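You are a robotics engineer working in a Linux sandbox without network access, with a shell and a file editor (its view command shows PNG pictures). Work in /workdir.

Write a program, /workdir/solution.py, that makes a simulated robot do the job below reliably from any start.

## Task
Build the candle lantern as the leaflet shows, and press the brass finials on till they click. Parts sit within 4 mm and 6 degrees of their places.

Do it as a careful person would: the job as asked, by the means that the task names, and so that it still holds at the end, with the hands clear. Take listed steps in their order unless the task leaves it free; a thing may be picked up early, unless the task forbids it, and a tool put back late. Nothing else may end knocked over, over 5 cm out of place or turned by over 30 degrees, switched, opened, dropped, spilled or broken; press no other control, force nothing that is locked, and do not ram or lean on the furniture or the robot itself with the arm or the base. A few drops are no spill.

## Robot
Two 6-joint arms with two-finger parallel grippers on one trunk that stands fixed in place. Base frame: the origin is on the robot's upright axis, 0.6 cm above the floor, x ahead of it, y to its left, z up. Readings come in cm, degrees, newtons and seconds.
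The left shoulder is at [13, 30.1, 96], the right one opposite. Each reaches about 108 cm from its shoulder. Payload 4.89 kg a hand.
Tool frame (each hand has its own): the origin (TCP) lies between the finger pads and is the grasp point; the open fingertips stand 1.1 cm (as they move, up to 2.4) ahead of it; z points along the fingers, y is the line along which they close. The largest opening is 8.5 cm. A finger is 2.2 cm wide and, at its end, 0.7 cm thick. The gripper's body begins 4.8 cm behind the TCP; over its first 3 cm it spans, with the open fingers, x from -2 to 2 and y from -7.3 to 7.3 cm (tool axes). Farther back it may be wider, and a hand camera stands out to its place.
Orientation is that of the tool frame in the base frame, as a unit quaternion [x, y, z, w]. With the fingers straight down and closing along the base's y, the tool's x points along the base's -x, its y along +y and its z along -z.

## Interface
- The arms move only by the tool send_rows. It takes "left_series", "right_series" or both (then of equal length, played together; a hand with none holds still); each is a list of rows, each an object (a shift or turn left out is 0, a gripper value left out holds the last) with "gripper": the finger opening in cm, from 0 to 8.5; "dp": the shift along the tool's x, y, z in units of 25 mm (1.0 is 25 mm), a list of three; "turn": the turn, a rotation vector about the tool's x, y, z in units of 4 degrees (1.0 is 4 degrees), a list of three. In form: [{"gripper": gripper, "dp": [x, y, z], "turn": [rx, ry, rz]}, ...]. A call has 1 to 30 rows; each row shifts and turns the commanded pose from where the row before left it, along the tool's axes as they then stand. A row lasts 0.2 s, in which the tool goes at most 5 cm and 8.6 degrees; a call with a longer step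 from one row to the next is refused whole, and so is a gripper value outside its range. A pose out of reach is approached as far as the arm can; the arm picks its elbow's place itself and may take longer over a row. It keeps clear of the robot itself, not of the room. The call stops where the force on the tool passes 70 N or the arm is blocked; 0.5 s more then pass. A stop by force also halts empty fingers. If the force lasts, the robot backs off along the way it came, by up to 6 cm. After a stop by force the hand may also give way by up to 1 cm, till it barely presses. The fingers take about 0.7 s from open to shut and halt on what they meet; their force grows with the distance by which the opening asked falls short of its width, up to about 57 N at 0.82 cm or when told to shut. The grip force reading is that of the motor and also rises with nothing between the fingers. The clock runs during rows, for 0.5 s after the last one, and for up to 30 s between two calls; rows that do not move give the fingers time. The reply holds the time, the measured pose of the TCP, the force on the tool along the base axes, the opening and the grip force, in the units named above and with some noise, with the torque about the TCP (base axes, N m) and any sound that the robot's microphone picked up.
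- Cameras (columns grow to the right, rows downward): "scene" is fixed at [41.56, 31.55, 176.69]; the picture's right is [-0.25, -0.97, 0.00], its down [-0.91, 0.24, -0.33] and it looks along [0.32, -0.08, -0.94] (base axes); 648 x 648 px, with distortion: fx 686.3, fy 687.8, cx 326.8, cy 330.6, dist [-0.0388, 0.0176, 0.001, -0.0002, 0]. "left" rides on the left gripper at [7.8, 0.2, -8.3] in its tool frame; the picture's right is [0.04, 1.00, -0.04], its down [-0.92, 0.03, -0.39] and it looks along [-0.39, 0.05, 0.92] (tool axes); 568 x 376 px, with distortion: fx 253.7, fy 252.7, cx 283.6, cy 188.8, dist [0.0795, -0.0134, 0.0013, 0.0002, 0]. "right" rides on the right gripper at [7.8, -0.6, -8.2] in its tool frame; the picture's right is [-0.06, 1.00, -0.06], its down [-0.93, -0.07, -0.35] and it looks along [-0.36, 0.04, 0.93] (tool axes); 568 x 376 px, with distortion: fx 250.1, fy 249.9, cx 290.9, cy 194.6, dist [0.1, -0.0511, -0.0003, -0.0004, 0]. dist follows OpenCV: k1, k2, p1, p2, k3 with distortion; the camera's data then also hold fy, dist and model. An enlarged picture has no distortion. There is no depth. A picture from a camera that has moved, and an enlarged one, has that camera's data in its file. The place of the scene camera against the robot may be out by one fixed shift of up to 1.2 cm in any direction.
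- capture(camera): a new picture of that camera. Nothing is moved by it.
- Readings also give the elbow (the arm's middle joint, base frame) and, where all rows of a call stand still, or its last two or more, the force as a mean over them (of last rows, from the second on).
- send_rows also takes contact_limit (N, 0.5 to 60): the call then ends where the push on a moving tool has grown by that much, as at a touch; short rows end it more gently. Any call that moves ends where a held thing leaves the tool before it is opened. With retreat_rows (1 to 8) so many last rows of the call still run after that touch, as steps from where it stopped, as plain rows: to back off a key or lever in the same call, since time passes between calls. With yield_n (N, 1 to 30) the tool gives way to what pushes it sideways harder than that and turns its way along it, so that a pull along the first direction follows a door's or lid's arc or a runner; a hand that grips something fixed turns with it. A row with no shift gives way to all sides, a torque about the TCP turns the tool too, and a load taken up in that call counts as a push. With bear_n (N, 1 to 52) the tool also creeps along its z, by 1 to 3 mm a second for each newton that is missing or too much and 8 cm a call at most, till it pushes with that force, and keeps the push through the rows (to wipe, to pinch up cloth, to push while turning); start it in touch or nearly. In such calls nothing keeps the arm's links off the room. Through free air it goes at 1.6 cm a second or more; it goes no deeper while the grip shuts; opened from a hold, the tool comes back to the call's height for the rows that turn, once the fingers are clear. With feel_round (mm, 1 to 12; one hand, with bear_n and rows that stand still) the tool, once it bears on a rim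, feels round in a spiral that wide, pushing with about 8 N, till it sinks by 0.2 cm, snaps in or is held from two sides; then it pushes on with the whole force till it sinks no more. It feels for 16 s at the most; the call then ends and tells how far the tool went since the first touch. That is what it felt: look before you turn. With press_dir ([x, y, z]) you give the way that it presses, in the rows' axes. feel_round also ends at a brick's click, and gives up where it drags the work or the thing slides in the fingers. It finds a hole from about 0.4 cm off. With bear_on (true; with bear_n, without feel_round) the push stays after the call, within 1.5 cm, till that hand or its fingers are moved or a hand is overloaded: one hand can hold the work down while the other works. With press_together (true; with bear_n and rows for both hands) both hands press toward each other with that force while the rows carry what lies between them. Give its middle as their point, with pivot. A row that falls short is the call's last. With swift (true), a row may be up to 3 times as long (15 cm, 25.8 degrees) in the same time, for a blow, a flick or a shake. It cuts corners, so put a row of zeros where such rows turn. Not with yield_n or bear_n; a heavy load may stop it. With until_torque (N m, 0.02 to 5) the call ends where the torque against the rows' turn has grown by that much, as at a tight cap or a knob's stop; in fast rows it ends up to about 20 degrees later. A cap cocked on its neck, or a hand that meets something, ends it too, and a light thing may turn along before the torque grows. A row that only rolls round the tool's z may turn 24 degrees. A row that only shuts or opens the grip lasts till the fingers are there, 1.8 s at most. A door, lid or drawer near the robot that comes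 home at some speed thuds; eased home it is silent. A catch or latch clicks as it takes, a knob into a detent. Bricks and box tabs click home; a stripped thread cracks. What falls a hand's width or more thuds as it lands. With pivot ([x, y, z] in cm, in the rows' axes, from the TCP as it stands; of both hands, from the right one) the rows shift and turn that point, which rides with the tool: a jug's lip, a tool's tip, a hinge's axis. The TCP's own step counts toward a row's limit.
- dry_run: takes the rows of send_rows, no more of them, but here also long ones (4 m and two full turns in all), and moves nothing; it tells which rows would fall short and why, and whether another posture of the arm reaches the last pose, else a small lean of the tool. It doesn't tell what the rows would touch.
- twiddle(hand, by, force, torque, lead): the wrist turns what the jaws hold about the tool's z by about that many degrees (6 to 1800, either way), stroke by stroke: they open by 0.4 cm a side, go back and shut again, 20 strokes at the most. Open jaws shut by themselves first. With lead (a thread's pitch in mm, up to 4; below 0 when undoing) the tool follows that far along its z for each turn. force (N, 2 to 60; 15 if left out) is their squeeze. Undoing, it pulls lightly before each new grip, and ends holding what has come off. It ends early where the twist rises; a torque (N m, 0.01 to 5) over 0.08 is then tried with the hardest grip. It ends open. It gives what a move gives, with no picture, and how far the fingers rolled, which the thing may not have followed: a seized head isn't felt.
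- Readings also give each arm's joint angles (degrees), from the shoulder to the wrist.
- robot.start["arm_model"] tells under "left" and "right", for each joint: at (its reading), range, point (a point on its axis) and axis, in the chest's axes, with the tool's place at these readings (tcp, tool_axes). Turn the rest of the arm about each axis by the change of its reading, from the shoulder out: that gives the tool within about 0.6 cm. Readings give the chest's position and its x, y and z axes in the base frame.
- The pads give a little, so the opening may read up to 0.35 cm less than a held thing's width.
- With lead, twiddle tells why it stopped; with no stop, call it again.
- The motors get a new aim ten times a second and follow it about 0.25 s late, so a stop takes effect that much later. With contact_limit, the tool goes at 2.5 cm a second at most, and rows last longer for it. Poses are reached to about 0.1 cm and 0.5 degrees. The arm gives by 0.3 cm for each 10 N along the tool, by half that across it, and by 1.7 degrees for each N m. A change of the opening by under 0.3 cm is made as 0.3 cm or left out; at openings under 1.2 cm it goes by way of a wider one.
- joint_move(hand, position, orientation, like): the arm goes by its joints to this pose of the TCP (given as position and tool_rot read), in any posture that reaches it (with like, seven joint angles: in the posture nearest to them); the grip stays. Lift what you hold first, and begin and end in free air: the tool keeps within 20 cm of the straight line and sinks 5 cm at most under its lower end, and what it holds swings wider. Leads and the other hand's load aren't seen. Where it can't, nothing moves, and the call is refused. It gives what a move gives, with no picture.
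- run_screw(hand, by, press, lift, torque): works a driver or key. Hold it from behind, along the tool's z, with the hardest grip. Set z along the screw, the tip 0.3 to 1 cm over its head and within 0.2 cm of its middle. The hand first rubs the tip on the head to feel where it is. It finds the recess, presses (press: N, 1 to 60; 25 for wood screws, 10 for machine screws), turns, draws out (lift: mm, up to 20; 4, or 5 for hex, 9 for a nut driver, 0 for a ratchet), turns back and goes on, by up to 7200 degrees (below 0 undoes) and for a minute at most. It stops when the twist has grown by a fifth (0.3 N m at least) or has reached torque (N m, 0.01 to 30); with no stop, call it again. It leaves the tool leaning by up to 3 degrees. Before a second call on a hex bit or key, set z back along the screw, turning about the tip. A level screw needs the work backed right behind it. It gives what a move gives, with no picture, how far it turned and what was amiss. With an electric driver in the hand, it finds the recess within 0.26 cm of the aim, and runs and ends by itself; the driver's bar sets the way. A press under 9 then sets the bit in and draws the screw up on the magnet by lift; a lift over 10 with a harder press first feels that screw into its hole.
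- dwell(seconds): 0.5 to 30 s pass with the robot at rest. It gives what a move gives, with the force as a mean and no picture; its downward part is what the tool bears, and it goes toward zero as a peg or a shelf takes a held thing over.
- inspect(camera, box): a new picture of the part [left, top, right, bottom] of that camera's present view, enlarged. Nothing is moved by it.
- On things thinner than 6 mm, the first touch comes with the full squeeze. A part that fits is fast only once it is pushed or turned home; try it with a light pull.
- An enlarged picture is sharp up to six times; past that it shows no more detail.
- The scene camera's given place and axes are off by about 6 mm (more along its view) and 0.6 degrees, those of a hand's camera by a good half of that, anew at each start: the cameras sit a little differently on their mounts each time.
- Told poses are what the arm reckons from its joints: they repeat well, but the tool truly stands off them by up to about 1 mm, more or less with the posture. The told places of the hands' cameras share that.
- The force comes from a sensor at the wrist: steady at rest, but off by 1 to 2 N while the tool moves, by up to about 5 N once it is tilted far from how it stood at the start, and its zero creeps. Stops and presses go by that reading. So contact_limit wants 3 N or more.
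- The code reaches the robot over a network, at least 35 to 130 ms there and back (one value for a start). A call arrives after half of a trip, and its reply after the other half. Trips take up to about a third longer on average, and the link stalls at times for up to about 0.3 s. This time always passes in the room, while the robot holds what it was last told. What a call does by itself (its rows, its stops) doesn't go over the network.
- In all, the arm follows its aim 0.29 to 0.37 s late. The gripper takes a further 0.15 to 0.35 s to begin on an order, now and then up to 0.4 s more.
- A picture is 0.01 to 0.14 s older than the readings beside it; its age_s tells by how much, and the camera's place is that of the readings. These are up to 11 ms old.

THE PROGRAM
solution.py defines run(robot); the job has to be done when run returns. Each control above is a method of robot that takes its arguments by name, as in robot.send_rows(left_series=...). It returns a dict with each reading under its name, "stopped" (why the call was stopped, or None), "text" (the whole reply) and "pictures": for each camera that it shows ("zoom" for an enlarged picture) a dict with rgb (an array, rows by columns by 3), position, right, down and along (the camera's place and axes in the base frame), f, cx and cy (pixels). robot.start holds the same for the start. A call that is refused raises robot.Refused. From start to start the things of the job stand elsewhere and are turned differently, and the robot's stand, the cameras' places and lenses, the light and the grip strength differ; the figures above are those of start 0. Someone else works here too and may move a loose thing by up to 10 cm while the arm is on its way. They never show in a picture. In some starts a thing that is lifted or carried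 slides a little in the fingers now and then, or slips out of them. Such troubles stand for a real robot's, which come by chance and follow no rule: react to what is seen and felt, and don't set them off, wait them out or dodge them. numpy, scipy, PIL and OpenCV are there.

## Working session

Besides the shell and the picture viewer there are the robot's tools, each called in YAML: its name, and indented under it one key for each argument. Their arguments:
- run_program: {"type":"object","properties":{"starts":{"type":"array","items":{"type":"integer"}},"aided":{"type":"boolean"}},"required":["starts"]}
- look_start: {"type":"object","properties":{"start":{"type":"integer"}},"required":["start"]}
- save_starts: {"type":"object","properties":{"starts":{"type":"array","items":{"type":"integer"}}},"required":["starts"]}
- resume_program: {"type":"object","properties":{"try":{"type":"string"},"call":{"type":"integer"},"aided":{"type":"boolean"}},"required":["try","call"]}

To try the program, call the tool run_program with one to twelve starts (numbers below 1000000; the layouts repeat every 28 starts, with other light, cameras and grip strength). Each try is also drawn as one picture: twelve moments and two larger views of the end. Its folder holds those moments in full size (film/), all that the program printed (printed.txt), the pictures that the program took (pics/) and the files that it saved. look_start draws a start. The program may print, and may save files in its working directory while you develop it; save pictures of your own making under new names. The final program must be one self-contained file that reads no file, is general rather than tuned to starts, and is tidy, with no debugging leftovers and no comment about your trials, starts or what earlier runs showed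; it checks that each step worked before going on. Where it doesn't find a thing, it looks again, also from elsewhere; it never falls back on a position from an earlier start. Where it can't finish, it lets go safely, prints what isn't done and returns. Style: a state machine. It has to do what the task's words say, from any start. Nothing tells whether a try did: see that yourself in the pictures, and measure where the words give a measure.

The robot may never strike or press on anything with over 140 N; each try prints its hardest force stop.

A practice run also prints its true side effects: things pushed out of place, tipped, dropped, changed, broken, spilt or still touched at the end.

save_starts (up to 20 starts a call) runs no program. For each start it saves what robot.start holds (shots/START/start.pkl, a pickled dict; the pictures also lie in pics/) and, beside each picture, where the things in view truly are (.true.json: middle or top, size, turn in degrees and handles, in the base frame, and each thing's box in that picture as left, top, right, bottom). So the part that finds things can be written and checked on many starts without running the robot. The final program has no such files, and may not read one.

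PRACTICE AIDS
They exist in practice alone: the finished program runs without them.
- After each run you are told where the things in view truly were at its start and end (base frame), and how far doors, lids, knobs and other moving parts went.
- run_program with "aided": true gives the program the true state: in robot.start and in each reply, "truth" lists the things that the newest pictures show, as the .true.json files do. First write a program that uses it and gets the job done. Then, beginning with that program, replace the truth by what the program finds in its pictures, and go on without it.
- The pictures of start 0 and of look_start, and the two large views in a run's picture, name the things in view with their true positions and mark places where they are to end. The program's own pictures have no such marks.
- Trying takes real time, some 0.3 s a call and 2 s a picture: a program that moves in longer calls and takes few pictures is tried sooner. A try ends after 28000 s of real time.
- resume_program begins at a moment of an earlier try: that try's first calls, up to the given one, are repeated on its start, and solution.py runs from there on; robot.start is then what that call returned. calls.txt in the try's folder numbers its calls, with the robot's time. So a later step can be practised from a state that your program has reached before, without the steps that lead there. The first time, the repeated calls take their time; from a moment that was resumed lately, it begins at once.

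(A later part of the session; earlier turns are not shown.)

View /workdir/tmp/a.png

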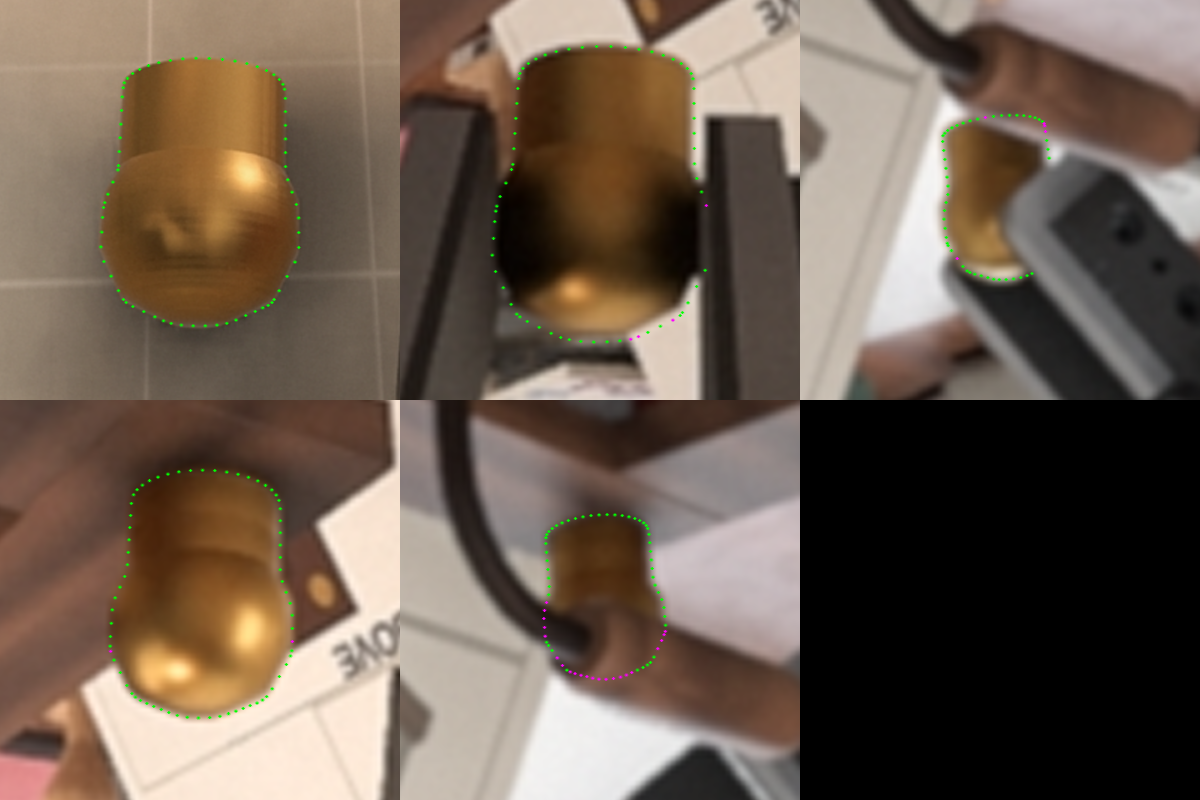

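```bash
cd /workdir && ls && wc -l src/*.py && cat src/00_head.py src/05_dev.py src/10_shapes.py src/20_arm.py
```

```text
dev.py
ed.py
mont.py
ortho.py
pics
py
rect.py
runs
shots
solution.py
src
src_ctx2
start0
tmp
   110 src/00_head.py
    16 src/05_dev.py
   243 src/10_shapes.py
   148 src/20_arm.py
   252 src/30_fit.py
   229 src/40_cell.py
   157 src/50_setup.py
   321 src/60_survey.py
   288 src/70_plan.py
   240 src/80_steps.py
   246 src/90_job.py
  2250 total
"""Builds the candle lantern of the leaflet: posts, candle, two tiers of slats, top, finials.

Lengths are in cm, angles in degrees, poses are 4 x 4 matrices in the robot's base frame.
"""
import collections
import copy
import enum
import functools
import itertools
import math

import cv2
import numpy as np
from numpy.linalg import inv
from scipy import ndimage
from scipy.spatial import ConvexHull
from scipy.spatial.transform import Rotation

HANDS = ("left", "right")
SLATS = ("teal", "red")
ROUND = ("candle", "finial")
NAMES = dict(base="base", post="post", candle="candle", teal="teal slat", red="red slat", top="top", finial="finial")
MAT_THICKNESS = 1.1
EX, EY, EZ = np.eye(3)


# ---------------------------------------------------------------- poses

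def unit(v):
    v = np.asarray(v, float)
    return v / np.maximum(np.linalg.norm(v, axis=-1, keepdims=True), 1e-12)


def rot(axis, degrees):
    return cv2.Rodrigues(unit(axis) * math.radians(degrees))[0]


def rotvec(R):
    """The rotation vector of R, in degrees."""
    return Rotation.from_matrix(R).as_rotvec(degrees=True)


def from_rotvec(v):
    return cv2.Rodrigues(np.radians(np.asarray(v, float)))[0]


def pose(p=(0, 0, 0), R=None):
    T = np.eye(4)
    T[:3, 3] = p
    if R is not None:
        T[:3, :3] = R
    return T


def apply(T, points):
    return np.asarray(points) @ T[:3, :3].T + T[:3, 3]


def shifted(T, by):
    return pose(T[:3, 3] + by, T[:3, :3])


def angle_between(a, b):
    return math.degrees(math.acos(np.clip(unit(a) @ unit(b), -1, 1)))


def turn_onto(a, b):
    """The smallest rotation that takes direction a to direction b."""
    axis = np.cross(a, b)
    if np.linalg.norm(axis) < 1e-9:
        axis = np.cross(a, [0.36, 0.48, 0.8])
    return rot(axis, angle_between(a, b))


def heading(v):
    return math.degrees(math.atan2(v[1], v[0]))


def wrap(degrees, period=360):
    return (degrees + period / 2) % period - period / 2


def gap(A, B):
    """Distance and angle between two poses."""
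    cos = (np.trace(A[:3, :3].T @ B[:3, :3]) - 1) / 2
    return float(np.linalg.norm(A[:3, 3] - B[:3, 3])), math.degrees(math.acos(np.clip(cos, -1, 1)))


def blend(A, B, t):
    return pose(A[:3, 3] + (B[:3, 3] - A[:3, 3]) * t, A[:3, :3] @ from_rotvec(rotvec(A[:3, :3].T @ B[:3, :3]) * t))


def line(A, B, step=4.0, turn=8.0):
    """Evenly spaced poses from A (left out) to B."""
    n = max(1, math.ceil(max(np.divide(gap(A, B), (step, turn)))))
    return [blend(A, B, t) for t in np.arange(1, n + 1) / n]


def tool_down(yaw=0.0, lean=0.0, toward=0.0):
    """Tool axes with the fingers down, rolled by yaw, then leant so that they point toward a heading."""
    return rot(rot(EZ, toward) @ -EY, lean) @ rot(EZ, yaw) @ np.diag([-1.0, 1.0, -1.0])


class Setback(Exception):
    """A step did not work out; the state machine decides what comes next."""


class Dropped(Setback):
    """The held part has left the fingers."""

import pickle, time, traceback, sys  #DEV
class LOG:  #DEV
    lines, views, t, n, cell = [], [], 0.0, 0, None  #DEV
    def say(*a):  #DEV
        LOG.lines.append('%d %.0f ' % (LOG.n, LOG.t) + ' '.join(str(np.round(x, 2).tolist()) if isinstance(x, (float, np.floating, np.ndarray, tuple)) else str(x) for x in a))  #DEV
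    def call(arm, rows, options):  #DEV
        LOG.t, LOG.n = arm.reply['time_s'], LOG.n + 1  #DEV
        extra = {k: v for k, v in arm.reply.items() if not k.startswith(('left', 'right', 'chest', 'stopped ')) and k not in ('text', 'pictures', 'time_s') and v}  #DEV
        LOG.say('   >', arm.name, len(rows), options or '', arm.at[:3, 3], 'w', float(arm.width), 'F', arm.force.round(1), str(extra or '').replace('the force on the tool changed by as much as was asked', 'TOUCH')[:110])  #DEV
    def view(cell, v):  #DEV
        LOG.n += 1  #DEV
        LOG.views.append((LOG.n, v.camera, cv2.imencode('.png', v.rgb)[1], v.f, v.centre, v.told, v.T.copy(), v.mat_tint, {n: (a.at.copy(), a.joints.copy(), a.width) for n, a in cell.arms.items()}, [[(t.kind, t.T.copy(), t.rest and tuple(t.rest)) for t in g] for g in (cell.fixtures, cell.built, cell.loose)]))  #DEV
    def save(cell):  #DEV
        open('log.txt', 'w').write('\n'.join(LOG.lines) + '\n')  #DEV
        pickle.dump(dict(views=LOG.views, start=dict(cell.robot.start), scale=cell.kit.scale, mat=cell.mat, corrections=cell.corrections, tints=cell.mat_tints, fields=[f.__dict__ for f in cell.fields], ground=[g.solid.vertices for g in cell.ground]), open('log.pkl', 'wb'))  #DEV
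def sixD(T): return np.r_[T[:3, 3], rotvec(T[:3, :3])]  #DEV

# ---------------------------------------------------------------- shapes

class Solid:
    """A union of convex pieces, with what is needed to see it and to keep clear of it.

    pieces are (corner points, colour); marks are (closed outline, normal) of holes in a face.
    """

    def __init__(self, pieces, marks=(), spacing=0.3):
        hulls = [ConvexHull(points) for points, _ in pieces]
        self.corners = [h.points[h.vertices] for h in hulls]
        self.colours = [colour for _, colour in pieces]
        self.planes = [h.equations[np.unique(h.equations.round(3) + 0.0, axis=0, return_index=True)[1]]
                       for h in hulls]
        self.centres = np.array([(c.min(0) + c.max(0)) / 2 for c in self.corners])
        self.radii = np.array([np.linalg.norm(c - m, axis=1).max() for c, m in zip(self.corners, self.centres)])
        self.vertices = np.vstack(self.corners)
        self.centre = (self.vertices.min(0) + self.vertices.max(0)) / 2
        self.radius = float(np.linalg.norm(self.vertices - self.centre, axis=1).max())
        edges = [self.exposed(self.edge_samples(h, spacing), k) for k, h in enumerate(hulls)]
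        for outline, normal in marks:
            edges += [self.along(a, b, normal, normal, spacing / 2, True)
                      for a, b in zip(outline, np.roll(outline, 1, axis=0))]
        self.edges = np.vstack(edges)
        skin = [self.exposed(self.skin_samples(h, spacing), k) for k, h in enumerate(hulls)]
        self.skin_colour = np.repeat(self.colours, [len(s) for s in skin])
        self.skin = np.vstack(skin)

    @staticmethod
    def along(a, b, n1, n2, spacing, sharp):
        """Rows of point, direction, both face normals and sharpness along the edge from a to b."""
        n = max(1, round(np.linalg.norm(b - a) / spacing))
        points = a + np.outer((np.arange(n) + 0.5) / n, b - a)
        return np.hstack([points, np.tile(np.r_[unit(b - a), n1, n2, sharp], (n, 1))])

    def edge_samples(self, hull, spacing):
        rows = []
        for i, neighbours in enumerate(hull.neighbors):
            for corner, j in enumerate(neighbours):
                n1, n2 = hull.equations[i, :3], hull.equations[j, :3]
                if i < j and n1 @ n2 < 0.9995:
                    a, b = hull.points[np.delete(hull.simplices[i], corner)]
                    rows.append(self.along(a, b, n1, n2, spacing, n1 @ n2 < 0.7))
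        return np.vstack(rows)

    @staticmethod
    def skin_samples(hull, spacing):
        """Rows of point and normal, spread evenly over the surface."""
        a, b, c = hull.points[hull.simplices].transpose(1, 0, 2)
        area = np.cumsum(np.linalg.norm(np.cross(b - a, c - a), axis=1) / 2)
        k = np.arange(math.ceil(area[-1] / spacing ** 2))
        face = np.searchsorted(area, (k + 0.5) / len(k) * area[-1])
        uv = (0.5 + np.outer(k, [0.7548777, 0.5698403])) % 1
        uv = np.where(uv.sum(1, keepdims=True) > 1, 1 - uv, uv)
        return np.hstack([a[face] + uv[:, :1] * (b - a)[face] + uv[:, 1:] * (c - a)[face], hull.equations[face, :3]])

    def exposed(self, rows, own):
        keep = np.ones(len(rows), bool)
        for k, planes in enumerate(self.planes):
            if k != own:
                keep &= (rows[:, :3] @ planes[:, :3].T + planes[:, 3]).max(1) > 0.005
        return rows[keep]

    def distance(self, points, within):
        """A lower bound on each point's distance, good up to its given range."""
        result = np.full(len(points), np.inf)
        near = np.linalg.norm(points[:, None] - self.centres, axis=2) - self.radii < np.reshape(within, (-1, 1))
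        for k in np.flatnonzero(near.any(0)):
            rows, planes = near[:, k], self.planes[k]
            result[rows] = np.minimum(result[rows], (points[rows] @ planes[:, :3].T + planes[:, 3]).max(1))
        return result

    def hides(self, points, eye, grow):
        """Which points the solid, grown by so much, hides from the eye."""
        rays = unit(eye - points)
        to = self.centres - points[:, None]
        near = (to ** 2).sum(2) - np.einsum("nkd,nd->nk", to, rays) ** 2 < (self.radii + 0.5) ** 2
        hidden = np.zeros(len(points), bool)
        for k in np.flatnonzero(near.any(0)):
            rows = near[:, k]
            enter, leave = self.crossing(k, points[rows], rays[rows], grow)
            hidden[rows] |= (enter < leave) & (leave < np.linalg.norm(eye - points[rows], axis=1))
        return hidden

    def crossing(self, piece, starts, rays, grow=0.0):
        """How far along each ray it enters and leaves a piece."""
        planes = self.planes[piece]
        height = starts @ planes[:, :3].T + planes[:, 3] - grow
        slope = rays @ planes[:, :3].T
        slope[abs(slope) < 1e-9] = 1e-9
        at = -height / slope
        return np.where(slope < 0, at, 0).max(-1), np.where(slope > 0, at, np.inf).min(-1)


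def block(x, y, z):
    return np.array(list(itertools.product(x, y, z)), float)


def square(half, z, x=0.0, y=0.0):
    return np.array([[x + a * half, y + b * half, z] for a, b in QUADRANTS])


def circle(radius, z, sides=24, x=0.0, y=0.0):
    a = np.arange(sides) * 2 * np.pi / sides
    radius *= 2 / (1 + math.cos(math.pi / sides))
    return np.column_stack([x + radius * np.cos(a), y + radius * np.sin(a), np.full(sides, z)])


def turned(profile, sides=24):
    return np.vstack([circle(r, z, sides) for r, z in profile])


def rod(a, b, radius, sides=10):
    a, b = np.asarray(a, float), np.asarray(b, float)
    return apply(pose(a, turn_onto(EZ, b - a)), turned([(radius, 0), (radius, np.linalg.norm(b - a))], sides))


QUADRANTS = ((1, 1), (1, -1), (-1, -1), (-1, 1))


class Kit:
    """The lantern's parts. Their proportions are fixed; their common scale is measured at the start.

    Origins: the base's is on its upper face, a post's on its shoulder, a slat's in its middle
    (x along it, y through it), and the others' under their feet. The top's handle runs along x.
    """

    SIZES = dict(pitch=5.055, base_half=6.985, base_height=2.3, socket=0.79, ring_out=2.825, ring_in=2.475,
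                 ring_height=0.8, post_half=1.172, post_height=8.93, core=0.7, groove=0.33, flare=0.19,
                 tenon=0.75, tenon_length=1.7, peg=0.385, peg_length=1.87, rack_height=2.1,
                 rack_long=5.6, rack_wide=5.27, slat_half=4.305,
                 slat_rise=2.19, slat_thick=0.285, waist=1.42, notch_in=2.34, notch_out=2.92, candle_radius=2.41,
                 candle_height=7.55, top_half=6.7, top_thick=0.92, window=3.51, hole=0.44, handle_height=6.32,
                 handle_radius=0.71, handle_half=2.53, stem=0.867, stem_height=0.93, head=1.0,
                 finial_height=2.465, bore=0.416)

    def __init__(self, scale=1.0):
        self.scale = scale
        for name, size in self.SIZES.items():
            setattr(self, name, size * scale)
        self.solids = dict(base=self.base(), post=self.post(), candle=self.candle(), teal=self.slat("teal"),
                           red=self.slat("red"), top=self.top(), finial=self.finial(), rack=self.rack())

    def rack(self):
        return Solid([(block((-self.rack_long, self.rack_long), (-self.rack_wide, self.rack_wide),
                             (0, self.rack_height)), "pine")], spacing=0.4)

    def base(self):
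        plate = np.vstack([square(self.base_half, 0), square(self.base_half, -self.base_height)])
        ring = turned([(self.ring_out, -0.1), (self.ring_out, self.ring_height)], 40)
        marks = [(square(self.socket, 0, a * self.pitch, b * self.pitch), EZ) for a, b in QUADRANTS]
        return Solid([(plate, "wood"), (ring, "")], marks + [(circle(self.ring_in, self.ring_height, 40), EZ)], 0.4)

    def post(self):
        half, top, tip, bevel = self.post_half, self.post_height, self.post_height + self.peg_length, self.flare
        rib = np.vstack([block((self.groove, half), (self.groove, half), (0, top - 2 * bevel)),
                         block((self.groove + bevel, half), (self.groove + bevel, half), (top,))])
        tenon = np.vstack([square(self.tenon, 0), square(self.tenon, 1.6 * bevel - self.tenon_length),
                           square(self.tenon - bevel, -self.tenon_length)])
        peg = turned([(self.peg, top - 0.1), (self.peg, tip - 1.3 * bevel), (self.peg - bevel, tip)], 16)
        return Solid([(rib * (a, b, 1), "grey") for a, b in QUADRANTS]
                     + [(np.vstack([square(self.core, 0), square(self.core, top)]), "grey"), (tenon, ""), (peg, "")])

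    def slat(self, colour):
        half, rise, bevel, faces = self.slat_half, self.slat_rise, self.flare, (-self.slat_thick, self.slat_thick)
        ear = np.vstack([block((x,), faces, (-z, z)) for x, z in (
            (self.notch_in, self.waist), (self.notch_out, rise), (half - bevel, rise), (half, rise - bevel))])
        waist = block((-self.notch_out, self.notch_out), faces, (-self.waist, self.waist))
        return Solid([(ear, colour), (ear * (-1, 1, 1), colour), (waist, colour)], spacing=0.2)

    def candle(self):
        r, h = self.candle_radius, self.candle_height
        return Solid([(turned([(r - 0.13, 0), (r, 0.2), (r, h - 0.15), (r - 0.1, h)], 48), "wax")])

    def top(self):
        out, inner, z = self.top_half, self.window, (0, self.top_thick)
        rise, r, half, bend = self.handle_height, self.handle_radius, self.handle_half, 2.3 * self.scale
        arch = [(self.pitch, 0, 0.5)] + [(self.pitch - bend + bend * math.cos(a), 0, rise - bend + bend * math.sin(a))
                                         for a in np.linspace(0, math.pi / 2, 5)]
        side = [(block((-out, out), (inner, out), z), "wood"), (block((inner, out), (-inner - 1, inner + 1), z), "wood")]
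        side += [(rod(a, b, 0.28 * self.scale), "") for a, b in zip(arch, arch[1:])]
        grip = turned([(r - 0.15, -half), (r, 0.3 - half), (r, half - 0.3), (r - 0.15, half)], 16)[:, ::-1] + rise * EZ
        marks = [(circle(self.hole, self.top_thick, 16, a * self.pitch, b * self.pitch), EZ) for a, b in QUADRANTS]
        return Solid(side + [(points * (-1, -1, 1), colour) for points, colour in side] + [(grip, "wood")], marks, 0.4)

    def finial(self):
        r, h = self.head, self.finial_height
        stem = turned([(self.stem, 0), (self.stem, self.stem_height)], 20)
        head = turned([(self.stem, self.stem_height), (r, 0.54 * h), (r, 0.73 * h), (0.76 * r, 0.91 * h),
                       (0.4 * r, 0.985 * h), (0.1 * r, h)], 20)
        return Solid([(stem, "brass"), (head, "brass")], [(circle(self.bore, 0, 12), -EZ)], 0.15)


PAD_LENGTH, PAD_HALF, PAD_THICK = 3.75, 1.1, 0.7
PALM = 4.8


def fingertip(width):
    """How far the fingertips stand ahead of the TCP at this opening."""
    return 2.4 - 5.7 + math.sqrt(5.7 ** 2 - (width / 2 - 0.57) ** 2)


@functools.cache
def pads(width):
    """The finger pads, as the hand's own camera sees them."""
    tip, y = fingertip(width), (width / 2, width / 2 + PAD_THICK)
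    pad = np.vstack([block((-PAD_HALF, PAD_HALF), y, (tip - PAD_LENGTH,))]
                    + [block(np.array([-1, 1]) * (PAD_HALF - 0.5 + 0.5 * math.cos(a)), y, (tip - 0.5 + 0.5 * math.sin(a),))
                       for a in np.linspace(0, math.pi / 2, 4)])
    return Solid([(pad, ""), (pad * (1, -1, 1), "")], spacing=0.15)


@functools.cache
def fingers(width):
    """Pads, fingers, linkage and palm at this opening, in the tool frame."""
    tip, y = fingertip(width), width / 2
    root, joint = tip - PAD_LENGTH, 5.7 + min(width, 4) * 0.2
    side = [block((-PAD_HALF, PAD_HALF), (y, y + PAD_THICK), (root, tip)),
            block((-0.75, 0.75), (y + 0.5, y + 1.35), (root - 0.5, tip - 0.65)),
            np.vstack([block((-1.95, 1.95), (y + 0.1, y + 1.35), (root - 0.2, root - 1.3)),
                       block((-1.95, 1.95), (0.6, 2.0), (-8.4,))]),
            np.vstack([block((-1.35, 1.35), (y + 1.2,), (root - 0.3,)),
                       block((-1.35, 1.35), (y + 3.1,), (root - 1.05,)),
                       block((-1.35, 1.35), (joint - 2, joint + 0.7), (tip - 8.8 - 0.15 * width, tip - 9.7 - 0.15 * width))])]
    palm = np.vstack([block((-1.6, 1.6), (-2.1, 2.1), (-PALM,)), block((-2, 2), (-4.2, 4.2), (-7.8,)),
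                      block((-3.4, 3.4), (-4.2, 4.2), (-10.5,))])
    return Solid([(p * (1, s, 1), "") for p in side for s in (1, -1)] + [(palm, "")], spacing=0.6)


class Thing:
    """A solid at a pose; fuzz is how far it may stand out beyond that, rest how it lies on the desk."""

    def __init__(self, solid, T, kind="", fuzz=0.0, rest=None):
        self.solid, self.T, self.kind, self.fuzz, self.rest = solid, T, kind, fuzz, rest

    @property
    def middle(self):
        return apply(self.T, self.solid.centre)

    def at(self, T):
        return Thing(self.solid, T, self.kind, self.fuzz, self.rest)


# ---------------------------------------------------------------- arms

class Kinematics:
    """Closed-form kinematics of one arm, elbow up, with the link lengths of its arm_model."""

    def __init__(self, model, chest):
        points = np.array(model["point"]) + chest
        self.origin = points[0]
        self.side = 1.0 if model["axis"][0][2] < 0 else -1.0
        across, fifth = np.array(model["axis"][1]), np.array(model["axis"][5])
        points[6] = points[5] + fifth * ((points[6] - points[5]) @ fifth)
        flat = points - np.outer(points @ across, across)
        self.offset = float((points[6] - points[0]) @ across)
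        self.upper, self.fore, self.wrist = (float(np.linalg.norm(flat[b] - flat[a]))
                                             for a, b in ((1, 3), (3, 4), (4, 6)))
        self.tool = float(np.linalg.norm(np.array(model["tcp"]) + chest - points[6]))
        self.limits = np.delete(np.array(model["range"], float), 2, axis=0)

    def solve(self, T, bend):
        """For tool poses T: the joint angles, and the level shift that leaves the elbow bent by so much."""
        (xx, xy, xz), _, (zx, zy, zz), _ = np.moveaxis(T[..., :3, :], (-1, -2), (0, 1))
        wx, wy, wz = np.moveaxis(T[..., :3, 3] - self.tool * T[..., :3, 2] - self.origin, -1, 0)
        phi = np.arctan2(wy, wx) - np.arcsin((self.offset / np.hypot(wx, wy)).clip(-1, 1))
        c, s = np.cos(phi), np.sin(phi)
        zu, zv, xu, xv = zx * c + zy * s, zy * c - zx * s, xx * c + xy * s, xy * c - xx * s
        pitch = np.arctan2(zu, -zz)
        au, az = np.cos(pitch), np.sin(pitch)
        pu, pz = wx * c + wy * s - self.wrist * au, wz - self.wrist * az
        squares, product = self.upper ** 2 + self.fore ** 2, 2 * self.upper * self.fore
        elbow = np.arccos(((pu * pu + pz * pz - squares) / product).clip(-1, 1))
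        lift = np.arctan2(pu, pz) - np.arctan2(self.fore * np.sin(elbow), self.upper + self.fore * np.cos(elbow))
        roll = np.arctan2(az * zv * xu + (au * zz - az * zu) * xv - au * zv * xz, -(au * xu + az * xz))
        q = np.stack([-self.side * phi, lift, elbow, lift + elbow + pitch,
                      np.pi / 2 + self.side * np.arcsin(zv.clip(-1, 1)), self.side * roll], -1)
        excess = pu - np.sqrt((squares + product * math.cos(math.radians(bend)) - pz * pz).clip(0))
        return np.degrees(q), -np.stack([c, s, 0 * c], -1) * excess.clip(0)[..., None]

    def joints(self, T):
        return self.solve(T, 0)[0]

    def allows(self, q, margin=1.5, bend=7.0):
        """Whether joint angles keep off the joints' limits and off the postures in which the arm locks."""
        inside = ((q > self.limits[:, 0] + margin) & (q < self.limits[:, 1] - margin)).all(-1)
        return inside & (q[..., 2] > bend) & (abs(q[..., 4] - 90) < 76 - margin)

    def strain(self, T):
        """How awkward tool poses are: 0 where they are easy, infinite where nothing is left for corrections."""
        q = self.joints(T)
        cost = (0.5 * (34 - q[..., 2]).clip(0) + 0.5 * (abs(q[..., 4] - 90) - 45).clip(0)
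                + 0.02 * abs(q[..., 5]) + 0.5 * (q[..., 1] + q[..., 2] - q[..., 3] - 30).clip(0))
        return np.where(self.allows(q, 6, 17), cost, np.inf)

    def nearest(self, T):
        """The pose itself, or the same drawn in toward the shoulder till it is within reach."""
        return shifted(T, self.solve(T, 12)[1])

    def frames(self, q):
        """The tool pose, and the points from the shoulder to the wrist's middle, at joint angles q."""
        phi, lift, fore = np.radians([-self.side * q[0], q[1], q[1] + q[2]])
        pitch, swing = math.radians(q[3]) - fore, math.radians(self.side * (q[4] - 90))
        u, v = np.array([math.cos(phi), math.sin(phi), 0]), np.array([-math.sin(phi), math.cos(phi), 0])
        elbow = self.origin + self.upper * (math.sin(lift) * u + math.cos(lift) * EZ)
        knuckle = elbow + self.fore * (math.sin(fore) * u + math.cos(fore) * EZ)
        a = math.cos(pitch) * u + math.sin(pitch) * EZ
        aside = self.offset * v
        middle = knuckle + aside + self.wrist * a
        z = math.cos(swing) * (math.sin(pitch) * u - math.cos(pitch) * EZ) + math.sin(swing) * v
        x = rot(-z, self.side * q[5]) @ -a
        T = pose(middle + self.tool * z, np.column_stack([x, np.cross(z, x), z]))
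        return T, np.array([self.origin + aside, elbow + aside, elbow, knuckle, knuckle + aside, middle])


class Arm:
    """One arm: turns tool poses into rows and checks that they were reached."""

    def __init__(self, robot, name):
        self.robot, self.name = robot, name
        self.kin = Kinematics(robot.start["arm_model"][name], np.array(robot.start["chest position"]))
        self.note(robot.start)
        self.aim = self.at.copy()
        self.opening = min(self.width, 8.5)

    def note(self, reply):
        self.reply = reply
        self.at = pose(reply[self.name + "_position"],
                       Rotation.from_quat(reply[self.name + "_tool_rot"]).as_matrix())
        self.width = reply[self.name + "_width"]
        self.joints = np.delete(reply[self.name + "_joint angles"], 2)
        self.force = np.array(reply.get(self.name + "_mean force", reply[self.name + "_force"]))
        self.moment = np.array(reply[self.name + "_moment"])

    def send(self, rows, **options):
        try:
            self.note(self.robot.send_rows(**{self.name + "_series": rows}, **options))
        except self.robot.Refused as refusal:
            raise Setback(f"a move of the {self.name} arm was refused: {refusal}") from refusal
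        LOG.call(self, rows, options)  #DEV
        return self.reply["stopped"]

    def follow(self, path, opening=None, from_row=0, **options):
        """Runs through the poses of path. Returns why it stopped early, or None."""
        rows, here = [], self.aim
        for T in path:
            step = inv(here) @ T
            rows.append({"dp": (step[:3, 3] / 2.5).round(6).tolist(),
                         "turn": (rotvec(step[:3, :3]) / 4).round(6).tolist()})
            here = T
        if opening is not None:
            self.opening = rows[from_row]["gripper"] = float(np.clip(opening, 0, 8.5))
        for first in range(0, len(rows), 30):
            stopped = self.send(rows[first:first + 30], **options)
            if stopped:
                self.aim = self.at.copy()
                if "left the tool" in stopped:
                    raise Dropped("the part left the fingers")
                return stopped
            self.aim = path[min(first + 30, len(path)) - 1].copy()
            dist, angle = gap(self.aim, self.at)
            if not options and (dist > 2.0 or angle > 6):
                self.aim = self.at.copy()
                raise Setback(f"the {self.name} arm fell short by {dist:.1f} cm and {angle:.0f} degrees")
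        return None

    def swing(self, A, B, pull=0.0):
        """Poses from A to B that turn the tool as the joints allow, bowed toward the shoulder by pull."""
        qa, qb = self.kin.joints(np.array([A, B]))
        path = [A]
        for t in np.linspace(0, 1, 3 + round(gap(A, B)[0] / 2 + pull + abs(qa - qb).max() / 3))[1:-1]:
            p = A[:3, 3] + (B[:3, 3] - A[:3, 3]) * t
            p += pull * math.sin(math.pi * t) * unit((self.kin.origin - p) * (1, 1, 0))
            path.append(self.kin.nearest(pose(p, self.kin.frames(qa + (qb - qa) * t)[0][:3, :3])))
        return thinned(path + [B])

    def climb(self, A, rise):
        """Poses from A (included) upward: straight, as far as the reach allows."""
        return [A] + [self.kin.nearest(shifted(A, z * EZ)) for z in np.linspace(0, rise, math.ceil(rise) + 1)[1:]]

    def grip(self, opening):
        self.follow([self.aim], opening)
        return self.width


def thinned(path, step=4.4, turn=7.8):
    """Poses along a path (its first left out), evenly spaced so that each row keeps within its limits."""
    rows = np.cumsum([0] + [max(np.divide(gap(A, B), (step, turn))) + 1e-6 for A, B in zip(path, path[1:])])
    places = np.interp(np.linspace(0, rows[-1], math.ceil(rows[-1]) + 1)[1:-1], rows, np.arange(len(path)))
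    return [blend(path[int(place)], path[int(place) + 1], place % 1) for place in places] + path[-1:]
```

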